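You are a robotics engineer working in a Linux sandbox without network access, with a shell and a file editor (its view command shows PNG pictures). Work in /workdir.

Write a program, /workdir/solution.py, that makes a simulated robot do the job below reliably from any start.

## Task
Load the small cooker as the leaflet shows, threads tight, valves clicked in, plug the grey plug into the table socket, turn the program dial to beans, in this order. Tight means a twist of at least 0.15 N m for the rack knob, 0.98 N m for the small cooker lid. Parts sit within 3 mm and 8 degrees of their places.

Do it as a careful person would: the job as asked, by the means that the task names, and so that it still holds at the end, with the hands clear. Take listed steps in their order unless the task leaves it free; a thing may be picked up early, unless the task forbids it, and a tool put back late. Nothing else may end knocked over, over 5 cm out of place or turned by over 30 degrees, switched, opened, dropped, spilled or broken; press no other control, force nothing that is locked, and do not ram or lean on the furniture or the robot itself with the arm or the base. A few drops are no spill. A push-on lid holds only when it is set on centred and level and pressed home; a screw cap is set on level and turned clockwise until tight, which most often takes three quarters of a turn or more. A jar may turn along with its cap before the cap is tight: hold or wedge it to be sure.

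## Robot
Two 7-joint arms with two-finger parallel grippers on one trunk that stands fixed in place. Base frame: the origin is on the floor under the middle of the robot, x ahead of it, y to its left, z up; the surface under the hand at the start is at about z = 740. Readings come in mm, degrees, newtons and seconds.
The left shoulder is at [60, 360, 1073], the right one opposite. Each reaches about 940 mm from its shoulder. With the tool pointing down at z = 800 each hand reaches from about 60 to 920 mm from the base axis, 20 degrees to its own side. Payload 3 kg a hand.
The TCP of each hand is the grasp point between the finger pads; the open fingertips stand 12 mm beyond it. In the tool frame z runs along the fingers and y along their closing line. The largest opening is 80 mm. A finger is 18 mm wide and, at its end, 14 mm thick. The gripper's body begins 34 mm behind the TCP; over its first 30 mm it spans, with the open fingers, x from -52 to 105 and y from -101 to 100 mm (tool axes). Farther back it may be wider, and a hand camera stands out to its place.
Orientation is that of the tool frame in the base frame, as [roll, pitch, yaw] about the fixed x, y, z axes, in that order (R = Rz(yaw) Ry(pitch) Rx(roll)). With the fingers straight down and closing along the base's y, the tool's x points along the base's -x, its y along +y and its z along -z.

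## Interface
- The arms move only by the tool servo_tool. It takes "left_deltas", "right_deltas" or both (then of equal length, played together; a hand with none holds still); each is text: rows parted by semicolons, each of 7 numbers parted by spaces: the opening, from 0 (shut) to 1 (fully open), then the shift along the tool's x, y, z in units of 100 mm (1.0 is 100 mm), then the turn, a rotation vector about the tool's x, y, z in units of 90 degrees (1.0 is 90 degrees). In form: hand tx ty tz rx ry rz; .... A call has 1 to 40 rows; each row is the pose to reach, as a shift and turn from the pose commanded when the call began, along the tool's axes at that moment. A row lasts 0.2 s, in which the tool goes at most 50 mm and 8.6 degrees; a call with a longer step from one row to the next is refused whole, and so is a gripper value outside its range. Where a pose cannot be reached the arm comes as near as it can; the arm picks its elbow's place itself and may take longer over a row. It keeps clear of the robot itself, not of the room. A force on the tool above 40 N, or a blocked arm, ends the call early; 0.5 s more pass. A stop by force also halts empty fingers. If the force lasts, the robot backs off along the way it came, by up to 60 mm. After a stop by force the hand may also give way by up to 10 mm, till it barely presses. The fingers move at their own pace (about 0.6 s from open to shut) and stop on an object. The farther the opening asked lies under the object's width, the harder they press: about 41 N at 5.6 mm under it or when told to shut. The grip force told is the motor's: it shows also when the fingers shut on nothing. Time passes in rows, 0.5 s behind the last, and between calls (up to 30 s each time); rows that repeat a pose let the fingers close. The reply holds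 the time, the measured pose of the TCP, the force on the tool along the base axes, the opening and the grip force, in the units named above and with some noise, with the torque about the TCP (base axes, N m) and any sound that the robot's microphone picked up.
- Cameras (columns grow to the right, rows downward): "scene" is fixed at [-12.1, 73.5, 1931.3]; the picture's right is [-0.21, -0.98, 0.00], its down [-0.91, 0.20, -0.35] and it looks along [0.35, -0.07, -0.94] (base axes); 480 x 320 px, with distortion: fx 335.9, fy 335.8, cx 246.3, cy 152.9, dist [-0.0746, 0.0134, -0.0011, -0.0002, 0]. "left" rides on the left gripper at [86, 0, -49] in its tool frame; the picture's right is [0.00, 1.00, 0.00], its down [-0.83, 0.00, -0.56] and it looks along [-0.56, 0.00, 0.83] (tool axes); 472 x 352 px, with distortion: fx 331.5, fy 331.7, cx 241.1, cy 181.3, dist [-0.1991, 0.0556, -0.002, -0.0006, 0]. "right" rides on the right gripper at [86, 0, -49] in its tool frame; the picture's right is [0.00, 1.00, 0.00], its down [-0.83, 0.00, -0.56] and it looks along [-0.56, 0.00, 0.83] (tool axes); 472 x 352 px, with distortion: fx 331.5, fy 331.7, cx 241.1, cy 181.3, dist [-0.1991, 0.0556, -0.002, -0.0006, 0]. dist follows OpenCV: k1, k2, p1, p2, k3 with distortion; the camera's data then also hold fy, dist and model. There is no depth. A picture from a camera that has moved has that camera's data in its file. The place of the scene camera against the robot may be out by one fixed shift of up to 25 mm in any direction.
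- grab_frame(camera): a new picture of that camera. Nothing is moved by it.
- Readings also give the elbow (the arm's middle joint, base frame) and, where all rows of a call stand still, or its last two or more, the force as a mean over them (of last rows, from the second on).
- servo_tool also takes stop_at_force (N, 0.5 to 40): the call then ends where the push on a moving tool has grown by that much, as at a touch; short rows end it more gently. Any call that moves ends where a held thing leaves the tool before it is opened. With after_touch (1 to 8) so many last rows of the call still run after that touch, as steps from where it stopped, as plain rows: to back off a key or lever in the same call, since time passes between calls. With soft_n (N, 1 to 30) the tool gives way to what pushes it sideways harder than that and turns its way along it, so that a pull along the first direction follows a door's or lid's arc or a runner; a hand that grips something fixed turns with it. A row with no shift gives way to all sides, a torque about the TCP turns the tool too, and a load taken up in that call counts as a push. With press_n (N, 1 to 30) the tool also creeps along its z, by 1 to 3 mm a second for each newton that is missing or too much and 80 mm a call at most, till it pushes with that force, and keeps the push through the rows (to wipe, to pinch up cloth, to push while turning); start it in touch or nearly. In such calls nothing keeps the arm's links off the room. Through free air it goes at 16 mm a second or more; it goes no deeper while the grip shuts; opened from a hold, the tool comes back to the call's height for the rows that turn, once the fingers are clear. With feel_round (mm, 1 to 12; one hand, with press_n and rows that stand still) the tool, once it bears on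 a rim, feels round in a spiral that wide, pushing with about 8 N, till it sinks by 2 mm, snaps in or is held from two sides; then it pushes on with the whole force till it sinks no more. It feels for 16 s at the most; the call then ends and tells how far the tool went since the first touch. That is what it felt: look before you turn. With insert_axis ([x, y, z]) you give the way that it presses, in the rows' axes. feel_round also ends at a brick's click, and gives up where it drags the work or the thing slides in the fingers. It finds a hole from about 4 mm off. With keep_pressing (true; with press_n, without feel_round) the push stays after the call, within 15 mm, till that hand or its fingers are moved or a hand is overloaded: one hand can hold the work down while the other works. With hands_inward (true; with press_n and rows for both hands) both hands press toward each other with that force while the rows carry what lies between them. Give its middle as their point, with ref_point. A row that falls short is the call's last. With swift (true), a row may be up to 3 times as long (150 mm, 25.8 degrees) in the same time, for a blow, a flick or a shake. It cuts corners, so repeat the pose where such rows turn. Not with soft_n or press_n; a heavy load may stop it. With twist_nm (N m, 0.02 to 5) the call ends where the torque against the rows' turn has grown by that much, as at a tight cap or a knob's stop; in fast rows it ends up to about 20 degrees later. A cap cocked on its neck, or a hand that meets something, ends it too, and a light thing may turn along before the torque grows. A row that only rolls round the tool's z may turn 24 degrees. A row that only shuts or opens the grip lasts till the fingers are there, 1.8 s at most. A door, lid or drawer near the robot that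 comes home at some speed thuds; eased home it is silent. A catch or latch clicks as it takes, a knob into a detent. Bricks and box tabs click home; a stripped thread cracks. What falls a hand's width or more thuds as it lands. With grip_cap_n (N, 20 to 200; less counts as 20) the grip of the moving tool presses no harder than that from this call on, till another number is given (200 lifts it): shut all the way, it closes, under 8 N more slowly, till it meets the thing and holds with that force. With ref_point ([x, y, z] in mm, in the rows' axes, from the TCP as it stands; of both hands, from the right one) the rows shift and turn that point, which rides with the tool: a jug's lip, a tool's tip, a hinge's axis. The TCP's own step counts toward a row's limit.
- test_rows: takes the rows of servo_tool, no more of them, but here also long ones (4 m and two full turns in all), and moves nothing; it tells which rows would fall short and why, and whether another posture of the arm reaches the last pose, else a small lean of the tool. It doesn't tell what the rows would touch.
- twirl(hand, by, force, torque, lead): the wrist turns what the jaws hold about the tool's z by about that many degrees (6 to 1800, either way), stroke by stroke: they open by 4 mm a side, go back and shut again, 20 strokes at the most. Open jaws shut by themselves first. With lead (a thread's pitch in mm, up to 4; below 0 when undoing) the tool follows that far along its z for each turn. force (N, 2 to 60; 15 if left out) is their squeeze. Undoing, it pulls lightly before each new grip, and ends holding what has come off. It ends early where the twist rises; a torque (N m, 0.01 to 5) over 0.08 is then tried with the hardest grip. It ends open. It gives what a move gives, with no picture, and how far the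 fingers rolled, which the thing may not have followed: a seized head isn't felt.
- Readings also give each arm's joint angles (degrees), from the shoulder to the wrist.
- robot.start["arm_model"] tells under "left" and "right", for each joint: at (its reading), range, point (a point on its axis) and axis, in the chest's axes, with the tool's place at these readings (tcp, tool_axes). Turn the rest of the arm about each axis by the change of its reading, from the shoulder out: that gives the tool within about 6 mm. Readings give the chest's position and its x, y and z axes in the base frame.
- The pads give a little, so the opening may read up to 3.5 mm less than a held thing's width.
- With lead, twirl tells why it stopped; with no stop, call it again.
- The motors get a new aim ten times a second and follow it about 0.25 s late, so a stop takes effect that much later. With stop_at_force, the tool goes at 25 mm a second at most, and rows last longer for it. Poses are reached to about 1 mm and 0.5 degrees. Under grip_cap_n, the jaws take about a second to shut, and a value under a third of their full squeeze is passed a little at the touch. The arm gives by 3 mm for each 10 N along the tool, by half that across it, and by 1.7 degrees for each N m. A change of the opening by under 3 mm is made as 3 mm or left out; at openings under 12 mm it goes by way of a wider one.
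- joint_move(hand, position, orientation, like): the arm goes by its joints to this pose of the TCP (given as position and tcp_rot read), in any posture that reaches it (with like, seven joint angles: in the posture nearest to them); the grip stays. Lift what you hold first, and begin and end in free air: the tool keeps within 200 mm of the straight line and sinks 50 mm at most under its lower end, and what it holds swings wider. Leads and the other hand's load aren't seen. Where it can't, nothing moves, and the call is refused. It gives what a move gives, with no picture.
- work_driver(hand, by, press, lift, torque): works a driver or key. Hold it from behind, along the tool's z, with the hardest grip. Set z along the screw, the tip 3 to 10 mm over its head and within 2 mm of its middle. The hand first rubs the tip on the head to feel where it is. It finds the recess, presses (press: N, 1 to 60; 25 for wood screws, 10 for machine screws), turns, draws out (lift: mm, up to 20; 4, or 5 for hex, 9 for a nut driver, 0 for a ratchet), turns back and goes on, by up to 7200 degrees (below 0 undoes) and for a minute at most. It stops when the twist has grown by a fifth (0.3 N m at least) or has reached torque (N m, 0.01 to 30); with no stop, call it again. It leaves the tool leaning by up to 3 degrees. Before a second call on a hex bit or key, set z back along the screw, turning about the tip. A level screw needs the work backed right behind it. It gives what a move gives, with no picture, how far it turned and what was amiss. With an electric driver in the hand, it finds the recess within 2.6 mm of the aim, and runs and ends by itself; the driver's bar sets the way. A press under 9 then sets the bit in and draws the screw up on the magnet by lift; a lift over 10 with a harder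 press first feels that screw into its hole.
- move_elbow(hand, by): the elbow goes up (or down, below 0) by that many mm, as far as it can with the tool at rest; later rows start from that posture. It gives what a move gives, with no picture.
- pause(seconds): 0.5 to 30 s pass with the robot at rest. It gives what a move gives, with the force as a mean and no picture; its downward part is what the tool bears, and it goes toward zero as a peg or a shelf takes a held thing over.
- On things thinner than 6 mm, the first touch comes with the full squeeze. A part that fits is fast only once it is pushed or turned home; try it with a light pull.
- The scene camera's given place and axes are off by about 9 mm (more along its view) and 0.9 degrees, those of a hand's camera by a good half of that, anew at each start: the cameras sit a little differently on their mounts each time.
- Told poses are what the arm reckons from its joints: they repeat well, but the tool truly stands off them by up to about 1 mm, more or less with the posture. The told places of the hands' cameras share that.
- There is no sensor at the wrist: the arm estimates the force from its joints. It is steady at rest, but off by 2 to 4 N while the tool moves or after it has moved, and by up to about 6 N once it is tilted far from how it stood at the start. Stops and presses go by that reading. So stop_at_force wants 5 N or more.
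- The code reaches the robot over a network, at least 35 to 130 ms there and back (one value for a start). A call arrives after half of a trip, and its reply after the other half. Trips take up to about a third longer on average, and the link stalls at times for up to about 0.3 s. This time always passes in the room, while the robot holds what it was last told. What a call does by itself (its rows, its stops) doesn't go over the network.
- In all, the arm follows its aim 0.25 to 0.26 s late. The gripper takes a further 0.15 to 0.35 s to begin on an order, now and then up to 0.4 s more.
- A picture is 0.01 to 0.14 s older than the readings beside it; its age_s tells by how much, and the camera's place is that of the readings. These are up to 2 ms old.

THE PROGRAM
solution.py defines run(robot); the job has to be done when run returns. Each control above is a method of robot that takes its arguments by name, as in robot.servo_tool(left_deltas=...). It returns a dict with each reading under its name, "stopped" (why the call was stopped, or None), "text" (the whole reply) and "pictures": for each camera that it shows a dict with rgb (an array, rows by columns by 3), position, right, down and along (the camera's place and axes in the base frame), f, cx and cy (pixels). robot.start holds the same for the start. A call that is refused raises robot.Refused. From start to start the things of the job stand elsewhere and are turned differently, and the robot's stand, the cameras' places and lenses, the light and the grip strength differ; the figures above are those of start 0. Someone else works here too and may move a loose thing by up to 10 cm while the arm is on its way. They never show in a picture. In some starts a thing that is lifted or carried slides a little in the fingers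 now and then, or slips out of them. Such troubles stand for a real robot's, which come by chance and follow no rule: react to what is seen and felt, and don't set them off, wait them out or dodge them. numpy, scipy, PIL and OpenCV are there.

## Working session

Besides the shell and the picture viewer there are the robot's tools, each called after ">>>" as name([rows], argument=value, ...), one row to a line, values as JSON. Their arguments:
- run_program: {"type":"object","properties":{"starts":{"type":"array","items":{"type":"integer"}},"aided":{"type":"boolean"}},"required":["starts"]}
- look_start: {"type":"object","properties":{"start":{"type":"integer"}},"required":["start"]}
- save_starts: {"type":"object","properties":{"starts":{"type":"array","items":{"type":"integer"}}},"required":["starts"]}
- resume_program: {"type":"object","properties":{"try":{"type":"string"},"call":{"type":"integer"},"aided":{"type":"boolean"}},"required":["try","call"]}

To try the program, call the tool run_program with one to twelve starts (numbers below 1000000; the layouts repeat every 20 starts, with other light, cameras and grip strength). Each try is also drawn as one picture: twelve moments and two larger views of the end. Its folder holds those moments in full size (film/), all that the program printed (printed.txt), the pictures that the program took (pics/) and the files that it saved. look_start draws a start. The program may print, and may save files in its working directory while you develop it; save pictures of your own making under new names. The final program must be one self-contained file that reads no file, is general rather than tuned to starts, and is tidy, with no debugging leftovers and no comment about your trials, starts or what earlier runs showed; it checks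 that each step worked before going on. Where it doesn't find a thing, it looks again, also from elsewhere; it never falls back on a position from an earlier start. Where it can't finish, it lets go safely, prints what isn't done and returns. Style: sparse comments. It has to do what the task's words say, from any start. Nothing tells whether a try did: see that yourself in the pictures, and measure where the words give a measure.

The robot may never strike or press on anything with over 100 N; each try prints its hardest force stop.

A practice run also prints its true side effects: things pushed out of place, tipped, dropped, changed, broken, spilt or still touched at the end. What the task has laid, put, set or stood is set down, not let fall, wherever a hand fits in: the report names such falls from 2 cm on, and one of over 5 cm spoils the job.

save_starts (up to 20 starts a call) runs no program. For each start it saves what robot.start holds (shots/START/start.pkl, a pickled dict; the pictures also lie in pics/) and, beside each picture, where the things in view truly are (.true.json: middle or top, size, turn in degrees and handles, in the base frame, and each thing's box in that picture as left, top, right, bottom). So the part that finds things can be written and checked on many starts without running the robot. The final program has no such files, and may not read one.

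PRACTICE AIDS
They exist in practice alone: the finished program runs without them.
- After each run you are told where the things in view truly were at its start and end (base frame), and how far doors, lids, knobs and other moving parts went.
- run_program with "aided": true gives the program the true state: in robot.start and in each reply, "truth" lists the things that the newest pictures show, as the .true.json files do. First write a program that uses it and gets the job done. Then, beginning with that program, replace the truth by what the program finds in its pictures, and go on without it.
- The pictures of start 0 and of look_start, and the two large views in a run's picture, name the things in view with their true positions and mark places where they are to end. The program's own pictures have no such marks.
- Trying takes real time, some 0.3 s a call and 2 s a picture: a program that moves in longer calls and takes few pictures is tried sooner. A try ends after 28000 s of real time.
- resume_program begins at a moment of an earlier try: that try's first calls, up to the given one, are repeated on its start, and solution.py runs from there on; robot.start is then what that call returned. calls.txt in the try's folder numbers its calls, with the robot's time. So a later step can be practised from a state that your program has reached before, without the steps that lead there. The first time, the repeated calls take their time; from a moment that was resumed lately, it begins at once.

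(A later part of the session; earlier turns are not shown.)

```bash
cd /workdir && cat src/d_plan.py src/c_watch.py dev/hooks.py
```

```text
class Grip:
    """A way to hold a part: the tool's pose in the part's frame, the opening before it and the width held."""

    def __init__(self, tool, opening, width, cost=0.0):
        self.tool, self.opening, self.width, self.cost = tool, opening, width, cost


def upright(height, opening, width, pitches=(0,), yaws=(0,)):
    return [Grip(shift(z=height + max(0, abs(pitch) - 35) * .3) @ pointing(yaw, pitch), opening, width, abs(pitch) / 10)
            for yaw in yaws for pitch in pitches]


def lying(length, opening, width):
    """Grips on a part that lies with its x up, leaning so that they also serve once it stands."""
    return [Grip(shift(9.3, 0, length) @ pointing(yaw, pitch), opening, width, cost)
            for yaw, pitch, cost in [(180, 55, 0), (180, 65, 2), (0, -62, 0), (0, -70, 2)]]


def from_above(length, opening, width, yaws, cost=0.0):
    """Grips on a part that lies with its x up and is to stay so."""
    return [Grip(shift(-7, 0, length) @ turn(y=90) @ turn(z=yaw) @ shift(-4 * np.sign(pitch), 0, 14.5 + abs(pitch) / 18)
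                 @ pointing(0, pitch), opening, width, cost + abs(pitch) / 15) for yaw in yaws for pitch in (0, 25, -20, -35)]


LEANS = (0, 15, -15, 28, -30, -45, -55)
GRIPS = {
    'pot': [Grip(shift(0, 92, 127) @ pointing(yaw), 40, 3.5) for yaw in (0, 180)],
    'rack': upright(105, 50, 11, yaws=range(0, 120, 20)),
    'bean pan': upright(45.5, 55, 25),
    'rice pan': upright(45.5, 55, 25),
    'knob': upright(17, 50, 29),
    'lid': [Grip(LID_HANDLE @ shift(z=3) @ pointing(yaw), 55, 17.5) for yaw in (0, 180)],
    'steam valve': upright(18, 48, 26, LEANS),
    'float valve': lying(22, 32, 12),
    'drip cup': upright(40, 58, 39.5, (0, 20, -20, 30, -30, 40, -40), (90, -90)),
    'spoon': lying(105, 36, 17),
    'plug': [Grip(shift(-16, 0, 18) @ pointing(yaw, pitch), 48, 26, cost)
             for yaw, pitch, cost in [(180, -35, 0), (0, 25, 3)]],
}
# Grips that only have to move a part across the table.
LOOSE_GRIPS = {
    'rack': upright(103, 50, 11, (0, 25, -25), range(0, 120, 30)),
    'bean pan': upright(45.5, 55, 25, (0, 15, -15, -28)),
    'rice pan': upright(45.5, 55, 25, (0, 15, -15, -28)),
    'knob': upright(17, 50, 29, LEANS),
    'lid': [Grip(LID_HANDLE @ shift(z=3) @ pointing(yaw, pitch), 55, 17.5, abs(pitch) / 10)
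            for yaw in (0, 180) for pitch in (0, 20, -20)],
    'steam valve': GRIPS['steam valve'],
    'float valve': from_above(17, 32, 12, (0, 180)) + from_above(12, 42, 22.5, (90, -90), 6),
    'drip cup': upright(34, 58, 39.5, (0, 25, -25, -45), (90, -90)) + upright(34, 42, 23, (0, 25, -25, -45), (0, 180)),
    'spoon': from_above(92, 36, 17, (0, 180)),
}
ROUND = [turn(z=a) for a in range(0, 360, 15)]
SYMMETRY = {'lid': [turn()], 'plug': [turn()], 'drip cup': [turn(), turn(z=180)], 'spoon': [turn(), turn(z=180)],
            'rack': [turn(), turn(z=120), turn(z=240)]}


def spins(name, T):
    """The poses in which the part looks as it does in T; one that lies keeps its x up."""
    return [T @ S for S in SYMMETRY.get(name, ROUND)] if lean_of(T) < 45 else [T]


def aligned(name, T, like):
    """T turned about the part's own axis, as far as the part's symmetry allows, to be nearest to like."""
    if name in SYMMETRY or lean_of(T) > 45:
        return min(spins(name, T), key=lambda other: norm(rotvec_of(inverse(like) @ other)))
    return T @ turn(z=bearing((inverse(T) @ like)[:3, 0]))


def hover_of(name):
    return 120 if MODELS[name].size > 60 else 70


class Errand:
    """Where a part may go and how it may be held, with the lift and the twist that the hand needs there."""

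    def __init__(self, name, goals, grips, lift=50, twist=0):
        self.name, self.goals, self.grips, self.lift, self.twist = name, goals, grips, lift, twist


class Plan:
    """The arm and grip for an errand, with the tool's poses where it takes and leaves the part."""

    def __init__(self, cost, arm, grip, take, leave):
        self.cost, self.arm, self.grip, self.take, self.leave = cost, arm, grip, take, leave
        self.path = None

    def paths(self, errand):
        height = max(self.take[2, 3] + 70, self.leave[2, 3] + errand.lift)
        lifted, over = (raised(T, height - T[2, 3]) for T in (self.take, self.leave))
        first = stations([backed(self.take, hover_of(errand.name)), self.take, lifted])
        last = stations([over, self.leave, self.leave @ turn(z=errand.twist)])[1:]
        return [first + between(lifted, over, 130, 30, spin) + last for spin in whole_turns(lifted, over)]


def tool_costs(world, arm, name, poses, gap, way):
    """What it costs to bring the tool to each of the poses from way(pose)."""
    points = hand_points(gap)
    room = np.minimum(world.room_at(poses, points, [name], floor=15),
                      world.room_at([way(T, 30) for T in poses], points, [name]))
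    across = np.maximum(0, [-arm.sign * T[1, 3] for T in poses])
    cost = (np.maximum(0, 14 - room) / 5) ** 2 + 1000 * (room < 1) + across / 40
    free = np.flatnonzero(cost < 1000)
    if len(free):
        cost[free] += arm.chain.best_postures(np.array([[way(poses[i], 70), poses[i]] for i in free]), world)[1]
    return cost


def make_plan(world, arms, errand, shunned=()):
    """The cheapest way to run the errand, or None; it keeps away from the grips of plans that went wrong."""
    name, plans = errand.name, []
    for arm, grip in itertools.product(arms, errand.grips):
        takes, leaves = ([T @ grip.tool for T in poses] for poses in (spins(name, world[name]), errand.goals))
        cost = tool_costs(world, arm, name, takes, grip.opening, backed)
        cost += [25 * sum(bad.arm is arm and apart(bad.take, T) < 45 for bad in shunned) for T in takes]
        if cost.min() < 1000:
            cost = cost[:, None] + tool_costs(world, arm, name, leaves, grip.width + 10, raised) + grip.cost
            cost += np.array([[abs(heading_change(A, B)) for B in leaves] for A in takes]) / 90
            for i, j in zip(*np.unravel_index(np.argsort(cost, None)[:4], cost.shape)):
                plans.append(Plan(cost[i, j], arm, grip, takes[i], leaves[j]))
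    plans = sorted((plan for plan in plans if plan.cost < 1000), key=lambda plan: plan.cost)
    rated = []
    for arm in arms:
        options = [(plan, path) for plan in [own for own in plans if own.arm is arm][:10] for path in plan.paths(errand)]
        if options:
            strains = arm.chain.best_postures(padded([path for _, path in options]), world)[1]
            rated += [(plan.cost + strain + len(path) / 8, plan, path) for (plan, path), strain in zip(options, strains)]
    cost, plan, path = min(rated, key=lambda option: option[0], default=(1000, None, None))
    if cost < 1000:
        plan.cost, plan.path = cost, path
        return plan


def free_spots(world, outline, name):
    """Poses for the part on open stretches of the table that are easy to reach, the best first."""
    cooker, size = place_of(world['cooker']), MODELS[name].size
    places = table_grid(30).reshape(-1, 3)
    off_cord = (places[:, 0] < cooker[0] - size) | (places[:, 1] > cooker[1] + 200)
    places = places[(inland(outline, places) > size + 30) & off_cord]
    room = world.room(places[:, None] + np.outer((10, 60, 120, 180), UP), [name], floor=1000, far=250) - size
    reach = np.hypot(places[:, 0] - 60, np.abs(places[:, 1]) - 360)
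    merit = np.minimum(room, 110) - norm(places - place_of(world[name])) / 12 - np.abs(reach - 480) / 4 \
        - np.maximum(0, np.abs(places[:, 1]) - 400) / 3
    spots = distinct([(m, shift(*place)) for m, place, r in zip(merit, places, room) if r > 25], 6, 80)
    rest = {'float valve': on_side(6.5, 12), 'spoon': on_side(6.7, 85)}.get(name, np.eye(4))
    yaws = {'float valve': (0, 90, -90, 180), 'spoon': (0, -45, 45), 'drip cup': (0, 90), 'lid': (-54, 36, 126, -144)}
    return [spot @ turn(z=yaw) @ rest for _, spot in spots for yaw in yaws.get(name, (0,))]


def way_out(world, arm):
    """Rows that lift the load, first sliding it aside if something hangs over it."""
    start, points = arm.pose, arm.points()
    ways = [[start, raised(start, 60)], [start, backed(start, 60)]]
    for distance, heading in itertools.product((10, 20, 35), range(0, 360, 30)):
        aside = shift(*carry(turn(z=heading), vec(distance, 0, 2))) @ start
        ways.append([aside, raised(aside, 60)])
    begun = min(2, world.room_at([start], points, floor=1000)[0] - 2.5)

    def worth(way):
        slide, rise = (world.room_at(between(A, B, 8, 8), points, floor=1000).min() for A, B in zip([start] + way, way))
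        return min(rise, 9) - norm(place_of(way[0]) - place_of(start)) / 8 - 100 * (slide < begun)

    first, second = ways[0] if worth(ways[0]) >= 9 else max(ways, key=worth)
    return between(start, first, 8, 8) + [first] + between(first, second, 15, 8) + [second]


MOUNT = shift(86, 0, -49) @ turn(y=-34) @ turn(z=90)


def viewing(eye, yaw, slant):
    """The tool's pose that has the camera at eye, looking slant degrees ahead of straight down."""
    T = pointing(yaw, slant - 34)
    return shift(*(eye - place_of(T @ MOUNT))) @ T


def watching(target, distance, yaw, slant):
    return viewing(target - distance * pointing(yaw, slant)[:3, 2], yaw, slant)


def wide_views(s):
    return [viewing(vec(440, 130 * s, 1270), -40 * s, 5), viewing(vec(400, 130 * s, 1250), 10 * s, 30),
            viewing(vec(400, 460 * s, 1250), -10 * s, 33), viewing(vec(440, 460 * s, 1270), 0, 0)]


def middle_of(name, T):
    return carry(T, MODELS[name].middle)


class Sight:
    """Finds the things with the hands' cameras and keeps the world up to date."""

    def __init__(self, link, arms, world):
        self.link, self.arms, self.world = link, arms, world
        self.cameras = {arm: Camera() for arm in arms}
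        self.outline = None

    def look(self, arm):
        shot = self.link.call('grab_frame', camera=arm.side)['pictures'][arm.side]
        return Picture(shot, self.cameras[arm], arm.pose, arm.gap)

    def tour(self, arm, poses):
        """Pictures from those of the poses that the hand gets to."""
        arm.partner.park()
        arm.opening = 80
        return [self.look(arm) for T in poses if arm.travel(T)]

    def arm_for(self, place):
        return self.arms[int(place[1] < 0)]

    def inspect(self, target, distance, count=2, yaws=range(0, 360, 30), slants=(10, 35), arm=None):
        """Pictures of a place from different sides."""
        arm = arm or self.arm_for(target)
        poses = np.array([watching(target, distance, yaw, slant) for yaw in yaws for slant in slants])
        eyes = (poses @ MOUNT)[:, :3, 3]
        costs = arm.chain.best_postures(poses[:, None], self.world)[1] + [arm.off(T) / 60 for T in poses]
        costs += 1000 * (self.world.room_at(poses, hand_points(80)) < 20)
        costs += [40 * self.world.hides((target + unit(eye - target) * 40)[None], eye)[0] for eye in eyes]
        chosen = distinct([(-cost, T @ MOUNT) for cost, T in zip(costs, poses) if cost < 1000], count, distance / 2)
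        return self.tour(arm, [T @ inverse(MOUNT) for _, T in chosen])

    def survey(self):
        """Looks over the table with both hands, works out the cameras' errors on the cooker and finds the things."""
        left, right = self.arms
        pictures = self.tour(left, wide_views(1)) + self.tour(right, wide_views(-1)[::-1])
        cooker = locate(pictures, 'cooker', self.world, table_outline(pictures))[1]
        if cooker is None:
            raise Failed('the cooker was not found')
        self.world['cooker'], place = cooker, place_of(cooker)
        for arm in (right, left):
            pictures += self.tour(arm, [watching(place + vec(-90, 0, 100), 390, 25 * arm.sign, 33),
                                        watching(place + vec(-40, 0, 130), 380, -75 * arm.sign, 30)])
        self.place_cooker(calibrate(pictures, self.world.pop('cooker')))
        if agreement(pictures, 'cooker', self.world['cooker'], self.world) < HABITS['cooker'].sure:
            del self.world['cooker'], self.world['dial']
            raise Failed('the cooker was not found')
        self.outline = table_outline(pictures)
        found = ['cooker'] + [name for name in list(HABITS)[1:] if self.find(pictures, name)]
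        unknowns = [Unknown(name, self.world[name], SETTLED) for name in found if name != 'leaflet']
        adjust([(picture, u) for picture in pictures for u in unknowns], self.world, (3, 2), list(self.cameras.values()))
        self.world.update({u.name: u.pose for u in unknowns})
        self.place_cooker(self.world['cooker'])

    def place_cooker(self, T):
        self.world.update(cooker=T, dial=T @ DIAL)

    def find(self, pictures, name, near=None):
        rate, T = locate(pictures, name, self.world, self.outline, near)
        if rate > HABITS[name].sure:
            self.world[name] = T
        return rate > HABITS[name].sure

    def refit(self, pictures, name, T, freedom=FLAT):
        """Corrects the pose of a thing that should be at T or close by; tells whether it is there."""
        sure = HABITS[name].sure
        settled = fitted(pictures, name, T, self.world, (5, 3, 2), np.minimum(freedom, (1.5, 1.5, 1.5, 0, 0, 3)))
        rated = [(agreement(pictures, name, settled, self.world) + .08, settled)]
        for picture in pictures:
            if picture.features(name, T, self.world)[2] > GLIMPSE:
                other = fitted(pictures, name, snapped(picture, name, T, self.world, 10, freedom), self.world, (3, 2), freedom)
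                rated.append((agreement(pictures, name, other, self.world), other))
        rate, T = max(rated, key=lambda pair: pair[0])
        if rate > sure:
            self.world[name] = T
        return rate > sure

    def follow_up(self, pictures, name):
        """Finds a thing where it was last seen or, if it has been moved, nearby; forgets it otherwise."""
        T = self.world[name]
        if not self.refit(pictures, name, T) and not self.find(pictures, name, middle_of(name, T)):
            del self.world[name]
        return name in self.world

    def review(self, place, names):
        """Looks at a place anew and follows up those of the things that should be near it."""
        pictures = self.inspect(vec(*place[:2], TABLE + 20), 400)
        for name in names:
            if name in self.world and norm(place_of(self.world[name]) - place) < 200:
                self.follow_up(pictures, name)
        for name in names:
            if name not in self.world:
                self.find(pictures, name, place)

    def search(self, name, near=None):
        """Looks for a thing round the place near, then all over the table and last behind the cooker."""
        cooker, pictures = place_of(self.world['cooker']), []
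        rounds = [lambda: self.inspect(vec(*near[:2], TABLE + 20), 400)] if near is not None else []
        for arm in sorted(self.arms, key=lambda arm: near is not None and arm is not self.arm_for(near)):
            rounds.append(lambda arm=arm: self.tour(arm, wide_views(arm.sign)))
        for x, y in [(-160, 0), (-150, 250), (-150, -250), (110, 150), (110, -150)]:
            rounds.append(lambda x=x, y=y: self.inspect(cooker + vec(x, y, 20), 380))
        for take_pictures in rounds:
            pictures = take_pictures()
            if self.find(pictures, name):
                return
        raise Failed('the %s was not found' % name)

    def gauge(self, arm, names):
        """Measures from straight above how things stand against the cooker's rim; tells whether all were seen."""
        cooker = self.world['cooker']
        pictures = self.inspect(place_of(cooker) + UP * RIM, 290, 1, slants=(0,), arm=arm)
        bias = place_of(fitted(pictures, 'cooker', cooker, self.world, (4, 2), SETTLED)) - place_of(cooker)
        seen = [name for name in names if self.refit(pictures, name, self.world[name], AFLOAT)]
        self.world.update({name: shift(*-bias) @ self.world[name] for name in seen})
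        return len(seen) == len(names)

    def dial_angle(self, picture):
        """The dial's angle from the upright, clockwise as one faces it."""
        pivot, world = self.world['cooker'] @ DIAL, self.world.without('dial')
        T = max((pivot @ turn(x=a) for a in range(-130, 101, 6)), key=lambda T: agreement([picture], 'dial', T, world, 1.5))
        T = fitted([picture], 'dial', T, world, (5, 3, 2), (.5, 1, 1, 6, 0, 0), pivot)
        if agreement([picture], 'dial', T, world) < .25:
            raise Failed('the dial could not be read')
        self.world['dial'] = T
        return rotvec_of(inverse(pivot) @ T)[0]


# ---------------- dev hooks (logging only: the truth is written to the log and never used)
import pickle, time, traceback
np.set_printoptions(precision=1, suppress=True, linewidth=200)
NAMES = {'small cooker': 'cooker', 'small inner pot': 'pot', 'pan rack': 'rack', 'rack knob': 'knob', 'small cooker lid': 'lid', 'rice spoon': 'spoon', 'grey plug': 'plug', 'table socket': 'socket', 'pin block': 'block', 'program dial': 'dial'}
TRUTH = {}; LOG = []; NCALL = [0]; DEV = {'step': 'start', 'fresh': set()}
def note_truth(reply):
    for t in reply.get('truth') or []: TRUTH[NAMES.get(t['name'], t['name'])] = t
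def true_pose(name):
    t = TRUTH[name]; c = vec(*t['centre']); yaw = t.get('yaw', 0); foot = shift(c[0], c[1], t.get('foot_top_z', [0])[0])
    lying = turn(y=-90)
    if name == 'cooker': return shift(2, 2) @ foot @ turn(z=yaw + 90)
    if name == 'dial': return shift(c[0] + 7, c[1], 827) @ turn(x=t.get('now', 0) - 120)
    if name in ('leaflet', 'block'): return shift(c[0], c[1], TABLE)
    if name == 'socket': return shift(c[0] - 11.5, c[1], TABLE)
    if name == 'plug': return foot @ turn(z=yaw + 90) @ shift(7.5)
    if name == 'spoon' and t['tilt'] > 60: return shift(*c) @ turn(z=yaw + 90) @ lying @ shift(z=-85)
    if name == 'float valve' and t['tilt'] > 60: return shift(*c) @ turn(z=yaw + 180) @ lying @ shift(z=-12)
    return foot @ turn(z=yaw)
def say(*a):
    print(*a, file=DEV['log'], flush=True)
def versus(name, T):
    if name not in DEV['fresh'] or T is None or name == 'leaflet': return 'at %s yaw %.0f' % (place_of(T), bearing(T[:3, 0])) if T is not None else ''
    t = TRUTH[name]; R = true_pose(name); m = vec(0, 0, {'float valve': 12, 'spoon': 85}.get(name, 0))
    axis = 2 if lean_of(T) > 45 else 0
    return 'at %s err %s yaw %.1f/%.0f tilt %.1f/%s' % (place_of(T), carry(T, m) - carry(R, m), bearing(T[:3, axis]), bearing(R[:3, axis]), lean_of(T), t.get('tilt'))
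_call = Link.call
def call(self, control, **a):
    NCALL[0] += 1; side = a.get('hand') or a.get('camera') or ('left' if 'left_deltas' in a else 'right')
    try: r = _call(self, control, **a)
    except Failed as e: say('#%d' % NCALL[0], side[0], e); raise
    if control == 'grab_frame':
        note_truth(r); DEV['fresh'] = {NAMES.get(t['name'], t['name']) for t in r.get('truth') or []}; DEV['shot'] = r
    elif control == 'test_rows':
        if 'short' in r['text']: say('#%d test' % NCALL[0], side[0], r['text'][r['text'].find('('):][:150])
    else:
        extra = [l for l in r['text'].split('\n') if l and not l.startswith(('left', 'right', 'chest', 'time_s'))]
        say('#%d t%.0f %s %s %s p%s r%s F%s M%s gap %s q%s %s' % (NCALL[0], r['time_s'], control[:6], side[0], {k: v for k, v in a.items() if not k.endswith('deltas') and k not in ('hand', 'position', 'orientation', 'like', 'insert_axis')} or '', r[side + '_position'], r[side + '_tcp_rot'], r[side + '_contact_force'], r[side + '_moment'], r[side + '_finger_gap'], np.round(r[side + '_joint angles']).astype(int).tolist(), ' | '.join(extra)))
    return r
Link.call = call
def hook(cls, name):
    def deco(f):
        old = getattr(cls, name); setattr(cls, name, lambda self, *a, **k: f(old, self, *a, **k))
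    return deco
@hook(Sight, 'look')
def _(old, s, arm):
    p = old(s, arm); r = DEV['shot']; p.file = name = '%03d_%s' % (NCALL[0], DEV['step'][:5].strip())
    pickle.dump(dict(pic=r['pictures'][arm.side], pose=arm.pose, gap=arm.gap, truth=r.get('truth'), side=arm.side, world=dict(s.world), error=s.cameras[arm].error.copy(), load=arm.load, in_hand=arm.in_hand), open(name + '.pkl', 'wb'))
    say('   look', name, arm.side[0]); return p
@hook(Sight, 'survey')
def _(old, s):
    t = time.time(); c = time.process_time(); old(s); DEV['fresh'] = set(TRUTH)
    say('SURVEY real %.0f cpu %.0f' % (time.time() - t, time.process_time() - c), [c.error for c in s.cameras.values()], 'missing', [k for k in HABITS if k not in s.world])
    for k in HABITS:
        if k in s.world: say('   ', k, versus(k, s.world[k]))
    pickle.dump((dict(s.world), s.outline), open('survey.pkl', 'wb'))
@hook(Sight, 'refit')
def _(old, s, pictures, name, T, *a):
    r = old(s, pictures, name, T, *a); F = s.world[name] if r else T
    say('   REFIT', name, r, 'rate %.2f share %.2f moved %s' % (agreement(pictures, name, F, s.world), max([p.features(name, F, s.world)[2] for p in pictures] + [0]), place_of(F) - place_of(T)), versus(name, F)); return r
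_locate = locate
def locate(pictures, name, *a, **k):
    r = _locate(pictures, name, *a, **k); say('   LOCATE', name, '%.2f' % r[0], versus(name, r[1]) if DEV['step'] != 'survey' else ''); return r
@hook(Sight, 'search')
def _(old, s, name, near=None):
    say('SEARCH', name, near); old(s, name, near)
@hook(Sight, 'dial_angle')
def _(old, s, p):
    a = old(s, p); say('   DIAL %.1f rate %.2f' % (a, agreement([p], 'dial', s.world['dial'], s.world)), TRUTH.get('dial', {}).get('now')); return a
@hook(Handler, 'take')
def _(old, s, name, p):
    say('PLAN', name, p.arm.side, '%.1f' % p.cost, place_of(p.take), place_of(p.leave), round(180 - lean_of(p.take))); r = old(s, name, p)
    if not r: say('TAKE FAILED')
    return r
_init = Failed.__init__
def _finit(s, *a):
    _init(s, *a)
    if 'log' in DEV: say('FAILURE', *a); print('retry', DEV['step'], *a)
Failed.__init__ = _finit
@hook(Sight, 'gauge')
def _(old, s, arm, names):
    r = old(s, arm, names); c = place_of(s.world['cooker']); t = place_of(true_pose('cooker')) if TRUTH else c
    say('   GAUGE', r, *['%s %s true %s' % (n, (place_of(s.world[n]) - c)[:2], (place_of(true_pose(n)) - t)[:2] if n in TRUTH else '') for n in names]); return r
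@hook(Job, 'attempt')
def _(old, s, name, step):
    DEV['step'] = name; say('STEP', name, 'real %.0f cpu %.0f' % (time.time() - DEV['t0'], time.process_time())); old(s, name, step)
def run(robot):
    DEV['log'] = open('log.txt', 'w'); DEV['t0'] = time.time()
    try: Job(robot).run()
    except Exception: say(traceback.format_exc()); raise
    say('END real %.0f cpu %.0f' % (time.time() - DEV['t0'], time.process_time()))
```

```bash
cd /workdir && cat src/c_sight.py src/c_picture.py; cat dev/t9.py dev/lg.sh dev/tr.py dev/offline.py
```

```text
class Habit:
    """How to look for a thing on the table: the agreement that makes it sure, a ring on which its colour shows,
    the step of the search, the poses in which it may rest and the headings to try once its place is known."""

    def __init__(self, sure, colour, radius, height, pitch, rests=(np.eye(4),), spins=()):
        self.sure, self.colour, self.ring = sure, COLOURS.index(colour), ring(radius, height, 12 if radius else 1)
        self.pitch, self.rests, self.spins = pitch, rests, spins


def ring(radius, height, count):
    a = np.linspace(0, 2 * np.pi, count, endpoint=False)
    return np.c_[radius * np.cos(a), radius * np.sin(a), height + 0 * a]


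def on_side(height, middle):
    return shift(z=height) @ turn(y=-90) @ shift(z=-middle)


def headed(headings, rest=np.eye(4)):
    return [turn(z=heading) @ rest for heading in headings]


HABITS = {
    'cooker': Habit(.35, 'dark', 106, 185, 9, spins=range(0, 360, 5)),
    'leaflet': Habit(.45, 'plain', 20, 200, 10, headed((-8, 0, 8), shift(70))),
    'pot': Habit(.45, 'plain', 95, 140, 8),
    'lid': Habit(.42, 'dark', 95, 40, 8, spins=range(0, 360, 5)),
    'bean pan': Habit(.42, 'blue', 80, 38, 7),
    'rice pan': Habit(.42, 'yellow', 80, 38, 7),
    'rack': Habit(.42, 'plain', 66, 15, 6, spins=range(0, 120, 6)),
    'socket': Habit(.35, 'white', 0, 47, 6, headed((-20, 0, 20))),
    'spoon': Habit(.5, 'white', 12, 7, 7, headed(range(0, 360, 9), on_side(6.7, 32))),
    'block': Habit(.5, 'wood', 10, 15, 4, headed(range(0, 90, 18))),
    'plug': Habit(.37, 'plain', 6, 16, 4, headed(range(0, 360, 20), shift(14))),
    'knob': Habit(.45, 'red', 6, 14, 4),
    'drip cup': Habit(.5, 'plain', 5, 26, 4, headed(range(0, 180, 18))),
    'steam valve': Habit(.34, 'grey', 6, 14, 4),
    'float valve': Habit(.3, 'red', 0, 7, 3, headed(range(0, 360, 24), on_side(6.5, 17))),
}
GLIMPSE = .12  # the least share of a thing's edges that a picture has to show
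# How far a fit may shift and turn a thing.
FLAT, AFLOAT, SETTLED = (8, 8, 0, 0, 0, 10), (8, 8, 8, 0, 0, 10), (1, 1, 0, 0, 0, 2)


def table_grid(pitch, near=None):
    low, high = (vec(100, -900), vec(1200, 900)) if near is None else (near[:2] - 135, near[:2] + 135)
    x, y = np.meshgrid(*(np.arange(a, b, pitch) for a, b in zip(low, high)))
    return np.dstack([x, y, np.full(x.shape, TABLE)])


def table_outline(pictures):
    """The straight edges round the green top, as rows of an outward normal and an offset."""
    grid, green = table_grid(8), 0
    for picture in pictures:
        pixels, inside = picture.project(grid)
        green = np.maximum(green, picture.read(picture.paints[..., -1], pixels) * inside)
    green = cv2.morphologyEx((green > .6).astype(np.uint8), cv2.MORPH_OPEN, np.ones((5, 5)))
    count, labels = cv2.connectedComponents(green)
    if count < 2:
        raise Failed('the table was not found')
    return ConvexHull(grid[labels == np.bincount(labels[green > 0]).argmax()][:, :2]).equations


def distinct(rated, count, spacing):
    """The best rated poses that lie apart from each other."""
    chosen = []
    for rate, T in sorted(rated, key=lambda pair: -pair[0]):
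        if len(chosen) < count and all(norm(place_of(T) - place_of(other)) > spacing for _, other in chosen):
            chosen.append((rate, T))
    return chosen


def scan(picture, name, places, world):
    """Rated poses at which the thing may rest on the table, by one picture."""
    habit = HABITS[name]
    pixels, inside = picture.project(places[:, None] + habit.ring)
    paint = picture.read(cv2.dilate(picture.paints[..., habit.colour], np.ones((3, 3))), pixels)
    places = places[(inside.mean(1) > .5) & ((paint * inside).sum(1) > .65 * inside.sum(1))]
    pixels, inside = picture.project(places[:, None] + ring(MODELS[name].size + 15, 0, 12))
    places = places[(picture.read(picture.paints[..., -1], pixels) * inside).sum(1) > 1.5]
    middles = places + habit.ring.mean(0)
    behind = middles + (middles - picture.eye) * habit.ring[0, 2] / (picture.eye[2] - middles[:, 2:])
    places = places[~world.hides(behind, picture.eye)]
    tiles, rated = np.floor(places[:, :2] / 110) @ vec(1, 100), []
    for tile, rest in itertools.product(set(tiles), habit.rests):
        poses = np.tile(rest, ((tiles == tile).sum(), 1, 1))
        poses[:, :3, 3] += places[tiles == tile]
        typical = poses.mean(0)
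        edges, spots = picture.facing(name, typical)
        rates = picture.rate(name, edges[::len(edges) // 70 + 1], spots[::len(spots) // 20 + 1], poses,
                             habit.pitch * picture.scale(place_of(typical)) / 2.2)
        rated += [(rates[i], poses[i]) for i in np.argsort(-rates)[:3] if rates[i] > .05]
    return rated


def agreement(pictures, name, T, world, blur=0.0):
    """How well the pictures agree with the thing standing at T, blurred by so many mm."""
    total = weights = 0
    for picture in pictures:
        edges, spots, share = picture.features(name, T, world)
        if share > GLIMPSE:
            scale = picture.scale(place_of(T))
            total += share ** 2 * scale * picture.rate(name, edges, spots, T[None], blur * scale)[0]
            weights += share ** 2 * scale
    return total / (weights or 1)


def fitted(pictures, name, T, world, reaches, freedom=FLAT, frame=None):
    unknown = Unknown(name, T, freedom, frame)
    adjust([(picture, unknown) for picture in pictures if picture.features(name, T, world)[2] > GLIMPSE], world, reaches)
    return unknown.pose


def respun(pictures, name, T, world):
    """T turned to the heading that the pictures agree with best."""
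    return max([T] + [T @ turn(z=a) for a in HABITS[name].spins if a],
               key=lambda other: agreement(pictures, name, other, world, 4))


def inland(outline, places):
    return -(places[..., :2] @ outline[:, :2].T + outline[:, 2]).max(-1)


def locate(pictures, name, world, outline, near=None, freedom=FLAT):
    """The rate and pose of the best match for the thing on the table."""
    world, habit = world.without(name), HABITS[name]
    places = table_grid(habit.pitch, near)
    places = places[inland(outline, places) > -10]
    rated = [pair for picture in pictures for pair in distinct(scan(picture, name, places, world), 3, 10)]
    rated = [(agreement(pictures, name, T, world, habit.pitch), T) for _, T in distinct(rated, 12, 6)]
    best = 0, None
    for _, T in distinct(rated, 2 if habit.spins else 4, 10):
        T = fitted(pictures, name, T, world, (8, 4), freedom)
        if habit.spins:
            T = respun(pictures, name, T, world)
        T = fitted(pictures, name, T, world, (4, 2), freedom)
        rate = agreement(pictures, name, T, world)
        if rate > best[0] and world.room_at([T], part_points(name), floor=1000)[0] > (-40 if name == 'leaflet' else -5):
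            best = rate, T
    return best


def snapped(picture, name, T, world, span, freedom=FLAT):
    """The pose within span of T at which the thing fits the picture best."""
    edges, spots, _ = picture.features(name, T, world)
    steps = [np.linspace(-span, span, 9) if free else [0] for free in freedom[:3]]
    poses = np.array([shift(*step) @ T for step in itertools.product(*steps)])
    blur = span / 8 * picture.scale(place_of(T))
    best = poses[picture.rate(name, edges, spots[::len(spots) // 30 + 1], poses, blur).argmax()]
    return fitted([picture], name, best, world, (2 + 2 * blur, 3, 2), freedom)


def calibrate(pictures, cooker):
    """Finds the cameras' errors from several views of the cooker; returns its pose."""
    empty, cameras = World(), list({picture.camera for picture in pictures})
    for span in (30, 14, 8):
        seeming = {picture: snapped(picture, 'cooker', cooker, empty, span, AFLOAT) for picture in pictures
                   if picture.features('cooker', cooker, empty)[2] > .4}
        unknown = Unknown('cooker', put_at(cooker, vec(*cooker[:2, 3], TABLE)), (20, 20, 0, 0, 0, 10))
        sightings = [(picture, unknown) for picture in seeming]
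        adjust(sightings, empty, (2,), cameras, seeming)
        adjust(sightings, empty, (4, 2), cameras)
        cooker = respun(pictures, 'cooker', unknown.pose, empty)
    return cooker


def ramp(values, zero, one):
    return np.clip((values - zero) / (one - zero), 0, 1)


def nudge(x):
    return shift(*x[:3]) @ turn(*x[3:])


class Camera:
    """A hand's camera and how far it sits from where it is told to be."""

    def __init__(self):
        self.error, self.offset = np.zeros(6), np.eye(4)


class Picture:
    def __init__(self, shot, camera, tool, gap):
        self.camera, self.tool, self.gap = camera, tool, gap
        self.told = shift(*shot['position'])
        self.told[:3, :3] = Rotation.from_matrix(np.array([shot['right'], shot['down'], shot['along']]).T).as_matrix()
        self.focus, self.centre = vec(shot['f'], shot.get('fy', shot['f'])), vec(shot['cx'], shot['cy'])
        self.distortion = shot.get('dist', np.zeros(5))
        self.rgb = shot['rgb'].astype(np.float32)
        self.image = cv2.GaussianBlur(np.sqrt(self.rgb * 255), (0, 0), .6)
        self.size = vec(*self.rgb.shape[1::-1])
        self.grains = {}
        self.paints = self.classify()
        self.fingers = [(tool @ turn(z=a) @ shift(y=gap / 2), box) for a in (0, 180)
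                        for box in (Box(both(14), (-4, 19), (-10, 17)), Box(both(16), (-2, 32), (-40, -4)))]

    def classify(self):
        """How well each pixel suits each of COLOURS and, last, the table's green."""
        smooth = cv2.GaussianBlur(self.rgb, (0, 0), .7)
        r, g, b = np.log(smooth + 12).transpose(2, 0, 1)
        light, green, warm = smooth.mean(2), g - (r + b) / 2, r - b
        even = ramp(np.abs(warm), .4, .27)
        plain = even * ramp(np.abs(green), .14, .07)
        return np.dstack([0 * r, ramp(green, -.07, -.17) * ramp(warm, .25, .45), ramp(warm, -.25, -.4),
                          ramp(warm, .33, .48) * ramp(green, .05, .12),
                          ramp(warm, .25, .38) * ramp(np.abs(green - .04), .16, .1), plain * ramp(light, 60, 110),
                          plain * ramp(light, 18, 32) * ramp(light, 215, 175), plain * ramp(light, 200, 140), plain,
                          even * ramp(green, .07, .13)])

    def grain(self, blur):
        """The direction of the edges round each pixel, as a doubled angle whose length tells how plain they are."""
        blur = round(max(blur, .7) * 2) / 2
        if blur not in self.grains:
            gx, gy = (cv2.Sobel(self.image, -1, dx, 1 - dx) / 8 for dx in (1, 0))
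            xx, yy, xy = ((a * b).sum(2) for a, b in [(gx, gx), (gy, gy), (gx, gy)])
            tensor = np.dstack([xx - yy, 2 * xy, xx + yy]) / np.sqrt(1 + (xx + yy) / 100)[..., None]
            tensor = cv2.GaussianBlur(tensor, (0, 0), blur)
            self.grains[blur] = tensor[..., :2] / (tensor[..., 2:] + 12 / max(1, blur))
        return self.grains[blur]

    @property
    def pose(self):
        return self.told @ self.camera.offset

    @property
    def eye(self):
        return place_of(self.pose)

    def scale(self, place):
        """Pixels per mm at the place."""
        return self.focus[0] / norm(place - self.eye)

    def project(self, points):
        """The pixels of the points, and which of them lie in the picture."""
        local = carry(inverse(self.pose), points)
        depth = np.maximum(local[..., 2], 1)
        x, y = local[..., 0] / depth, local[..., 1] / depth
        k1, k2, p1, p2, k3 = self.distortion
        square = x * x + y * y
        r = np.minimum(square, 1.4)
        scale = 1 + r * (k1 + r * (k2 + r * k3)) + 2 * (p1 * y + p2 * x)
        pixels = np.stack([x * scale + p2 * r, y * scale + p1 * r], -1) * self.focus + self.centre
        return pixels, (depth > 10) & (square < 1.4) & ((pixels > 2) & (pixels < self.size - 3)).all(-1)

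    def read(self, layers, pixels):
        columns, rows = np.clip(np.rint(pixels), 0, self.size - 1).astype(int).T
        return layers[rows.T, columns.T]

    def shows(self, points, world):
        eye = self.eye
        return self.project(points)[1] & ~hidden(self.fingers, points, eye) & ~world.hides(points, eye)

    def facing(self, name, T):
        """The indices of the model's edge points and spots that the thing at T turns to the camera."""
        model, eye = MODELS[name], carry(inverse(T), self.eye)
        edges, spots = map(np.flatnonzero, model.seen_from(eye))
        free = ~World({name: np.eye(4)}).hides(np.vstack([model.points[edges], model.spots[spots]]), eye)
        return edges[free[:len(edges)]], spots[free[len(edges):]]

    def features(self, name, T, world):
        """Those of them that the picture shows, and what share of the edge points that is."""
        model = MODELS[name]
        if not self.project(carry(T, model.points[::7]))[1].any():
            return [], [], 0
        edges, spots = self.facing(name, T)
        shown = self.shows(carry(T, np.vstack([model.points[edges], model.spots[spots]])), world.without(name))
        return edges[shown[:len(edges)]], spots[shown[len(edges):]], shown[:len(edges)].sum() / max(1, len(edges))

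    def across(self, points, tangents):
        pixels, inside = self.project(points)
        along = unit(self.project(points + tangents * .1)[0] - pixels)
        return pixels, along[..., ::-1] * vec(1, -1), inside

    def rate(self, name, edges, spots, poses, blur):
        """How well the edges and the colours of the picture agree with the thing at each of the poses."""
        model, R, t = MODELS[name], poses[:, :3, :3].transpose(0, 2, 1), poses[:, None, :3, 3]
        pixels, n, inside = self.across(model.points[edges] @ R + t, model.tangents[edges] @ R)
        grain = self.read(self.grain(blur), pixels)
        match = grain[..., 0] * (n[..., 0] ** 2 - n[..., 1] ** 2) + grain[..., 1] * 2 * n[..., 0] * n[..., 1]
        pixels, shown = self.project(model.spots[spots] @ R + t)
        paint = self.read(self.paints, pixels)[:, np.arange(len(spots)), model.colours[spots]]
        paint = ((paint * shown).sum(1) + .25) / (shown.sum(1) + .5)
        return (match * inside).sum(1) / (.8 * inside.sum(1) + .2 * len(edges) + 3) * paint

    def find_edges(self, points, tangents, reach):
        """The edge nearest to each point within reach pixels: its pixel, its normal and a weight."""
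        pixels, n, _ = self.across(points, tangents)
        steps = np.arange(-reach - 1, reach + 1.01, .5)
        spread = pixels[:, None] + steps[:, None] * n[:, None]
        side = (n[:, ::-1] * vec(1, -1))[:, None]
        left, middle, right = (cv2.remap(self.image, (spread + k * side).astype(np.float32), None, cv2.INTER_CUBIC,
                                         borderMode=cv2.BORDER_REPLICATE) for k in (-1, 0, 1))
        profile = (left + middle + right) / 3
        slope = norm(profile[:, 2:] - profile[:, :-2])
        before, here, after = slope[:, :-2], slope[:, 1:-1], slope[:, 2:]
        merit = np.sqrt(here) * np.exp(-.5 * (steps[2:-2] / reach) ** 2) * ((here >= after) & (here > before))
        i = np.arange(len(points)), merit.argmax(1)
        offset = steps[2:-2][i[1]] + .25 * (before - after)[i] / np.minimum((before + after - 2 * here)[i], -1e-6)
        return pixels + offset[:, None] * n, n, (merit[i] > 0) * ramp(here[i], 2.5, 12)


class Unknown:
    """A pose to be fitted, free to shift and turn in the given frame by about the given amounts."""

    def __init__(self, name, pose, freedom, frame=None):
        self.name, self.first, self.freedom = name, pose, vec(*freedom)
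        self.frame = shift(*place_of(pose)) if frame is None else frame
        self.change = np.zeros(6)

    @property
    def pose(self):
        return self.frame @ nudge(self.change) @ inverse(self.frame) @ self.first


def leverage(frame, points, pulls):
    R = frame[:3, :3]
    return np.hstack([pulls @ R, np.radians(np.cross(points - frame[:3, 3], pulls) @ R)])


def adjust(sightings, world, reaches, cameras=(), seeming=None):
    """Fits the unknowns of the (picture, unknown) pairs, and the errors of the cameras, to the pictures' edges.

    seeming tells where the thing seems to be in each picture while the cameras' errors are still unknown.
    """
    unknowns = list({id(unknown): unknown for _, unknown in sightings}.values())
    if not unknowns:
        return
    owners = unknowns + list(cameras)
    scale = np.concatenate([u.freedom for u in unknowns] + [vec(5, 5, 7, .5, .5, .5) for _ in cameras])
    values = [u.change for u in unknowns] + [camera.error for camera in cameras]
    for reach in reaches:
        found = []
        for picture, unknown in sightings:
            model, T = MODELS[unknown.name], seeming[picture] if seeming else unknown.pose
            edges = picture.features(unknown.name, T, world)[0]
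            if len(edges) > 5:
                found.append((picture, unknown, model.points[edges], *picture.find_edges(
                    carry(T, model.points[edges]), model.tangents[edges] @ T[:3, :3].T, reach)))
        for _ in range(3):
            normal, side = np.eye(len(scale)), -np.concatenate(values) / np.where(scale, scale, 1)
            for picture, unknown, local, targets, n, weights in found:
                points = carry(unknown.pose, local)
                pixels = picture.project(points + np.eye(4, 3, -1)[:, None] * .1)[0]
                pulls = ((pixels[1:] - pixels[0]) * n).sum(-1).T * 10
                miss = ((targets - pixels[0]) * n).sum(1)
                J = np.zeros((len(points), len(owners), 6))
                J[:, owners.index(unknown)] = leverage(unknown.frame, points, pulls)
                if picture.camera in cameras:
                    J[:, owners.index(picture.camera)] = -leverage(picture.pose, points, pulls)
                J = J.reshape(len(points), -1) * scale
                weights = weights * min(2, 100 / len(points)) / (1 + (miss / (6 if seeming else max(.4, reach / 4))) ** 2)
                normal += J.T @ (J * weights[:, None])
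                side += J.T @ (miss * weights)
            for value, step in zip(values, (np.linalg.solve(normal, side) * scale).reshape(-1, 6)):
                value += step
            for camera in cameras:
                camera.offset = nudge(camera.error)
exec(open('/workdir/dev/offline.py').read())
for n in map(int,sys.argv[1:]):
    w,arms=layout(n); w['robot']=np.eye(4); c=w['cooker']; C=place_of(c); costs=[]; t0=time.time()
    outline=np.array([[-1,0,C[0]-310],[1,0,-C[0]-387],[0,1,-C[1]-592],[0,-1,C[1]-592]])
    lid=c@shift(z=186)@turn(z=-90); notes=[]
    goals={'pot':(c@shift(z=72),126),'rack':(c@shift(z=63)@turn(z=34),150),'bean pan':(c@shift(z=123),84),'rice pan':(c@shift(z=123),84),'knob':(c@shift(z=163),18),'lid':(lid@turn(z=36),22),'steam valve':(lid@STEAM_PIN@shift(z=-8),14),'float valve':(lid@FLOAT_SEAT@shift(z=-6.5),12),'drip cup':(c@CUP_HOLDER@shift(z=-20),28),'spoon':(c@SPOON_HOLDER@shift(z=-45),53),'plug':(w['socket']@shift(-3,0,35),26)}
    class H(Handler):
        def __init__(s): s.world,s.arms,s.done,s.shunned=w,arms,[],[]; s.sight=s; s.outline=outline
        def move_aside(s,name,p): notes.append('     aside %s %s c%.0f %s -> %s'%(name,p.arm.side,p.cost,describe(p.take),place_of(p.leave).round())); w[name]=p.leave@inverse(p.grip.tool)
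    h=H()
    for name,(g,entry) in goals.items():
        if name not in w: costs.append('?'); continue
        e=Errand(name,spins(name,g),GRIPS[name],entry+25,62*(name=='lid'))
        for _ in range(4):
            p=make_plan(w,arms,e)
            if p and p.cost<=40: break
            notes.append('   %s %s: %s'%(name,(place_of(w[name])-C)[:2].round(),p and '%s c%.1f  %s'%(p.arm.side,p.cost,describe(p.take))))
            if not h.make_room(e,p): notes.append('     NO ROOM'); break
        costs.append('%s%.0f'%(p.arm.side[0],p.cost) if p else 'NONE'); h.done.append(name)
        w[name]=lid if name=='lid' else g if name not in ('pot','rack','bean pan','rice pan') else c@shift(z=SEATED[name])
    print('start',n,C[:2],*costs,'%.0fs'%(time.time()-t0)); print(*notes,sep='\n',end='\n' if notes else '',flush=True)
#!/bin/bash
sed -e 's/; the commanded pose.*//' -e 's/servo_ //' -e 's/the force on the tool changed by as much as was asked/FORCE/' -e "s/'insert_axis': \[[^]]*\]//" -e 's/, /,/g' -e 's/(\(left\|right\) hand)//' /workdir/runs/$1/log.txt | cut -c1-${2:-300}
import sys,glob,pickle
names=sys.argv[2].split(',')
for f in sorted(glob.glob(f'/workdir/runs/{sys.argv[1]}/[0-9]*.pkl')):
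    d=pickle.load(open(f,'rb')); out=[]
    for t in d['truth'] or []:
        if any(n in t['name'] for n in names): out.append('%s %s y%s t%s'%(t['name'].split()[-1] if 'pan' not in t['name'] else t['name'],[int(v) for v in t['centre']],t.get('yaw'),t.get('tilt')))
    if 'surve' not in f and out: print(f.split('/')[-1][:-4],' | '.join(out))
import os,sys,glob,json,pickle,time
os.chdir('/workdir/tmp')
exec(''.join(open(f).read() for f in sorted(glob.glob('/workdir/src/[a-z]_*.py')))+open('/workdir/dev/hooks.py').read())
class Fake:
    def __init__(s,n):
        s.start=pickle.load(open(f'/workdir/shots/{n}/start.pkl','rb'))
def layout(n):
    TRUTH.clear()
    for f in glob.glob(f'/workdir/shots/{n}/**/*.true.json',recursive=True):
        d=json.load(open(f)); note_truth({'truth':d if isinstance(d,list) else d.get('things',d)})
    for f in glob.glob(f'/workdir/runs/009_start{n}/[LR]_*.pkl'): note_truth(pickle.load(open(f,'rb')))
    w=World({k:true_pose(k) for k in TRUTH if k in SHAPES}); c=w['cooker']; w['dial']=c@DIAL
    w.setdefault('leaflet',c@shift(288)); w.setdefault('socket',c@shift(190.5,-420)); w.setdefault('block',c@shift(-220,-35))
    link=Link(Fake(n)); return w,[Arm(link,s,w) for s in ('left','right')]
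def describe(T):
    z=T[:3,2]; return 'p%s tilt %.0f to az %.0f, cam az %.0f z%.1f'%(place_of(T).round(),180-lean_of(T),bearing(z),bearing(T[:3,0]),T[2,0])
```

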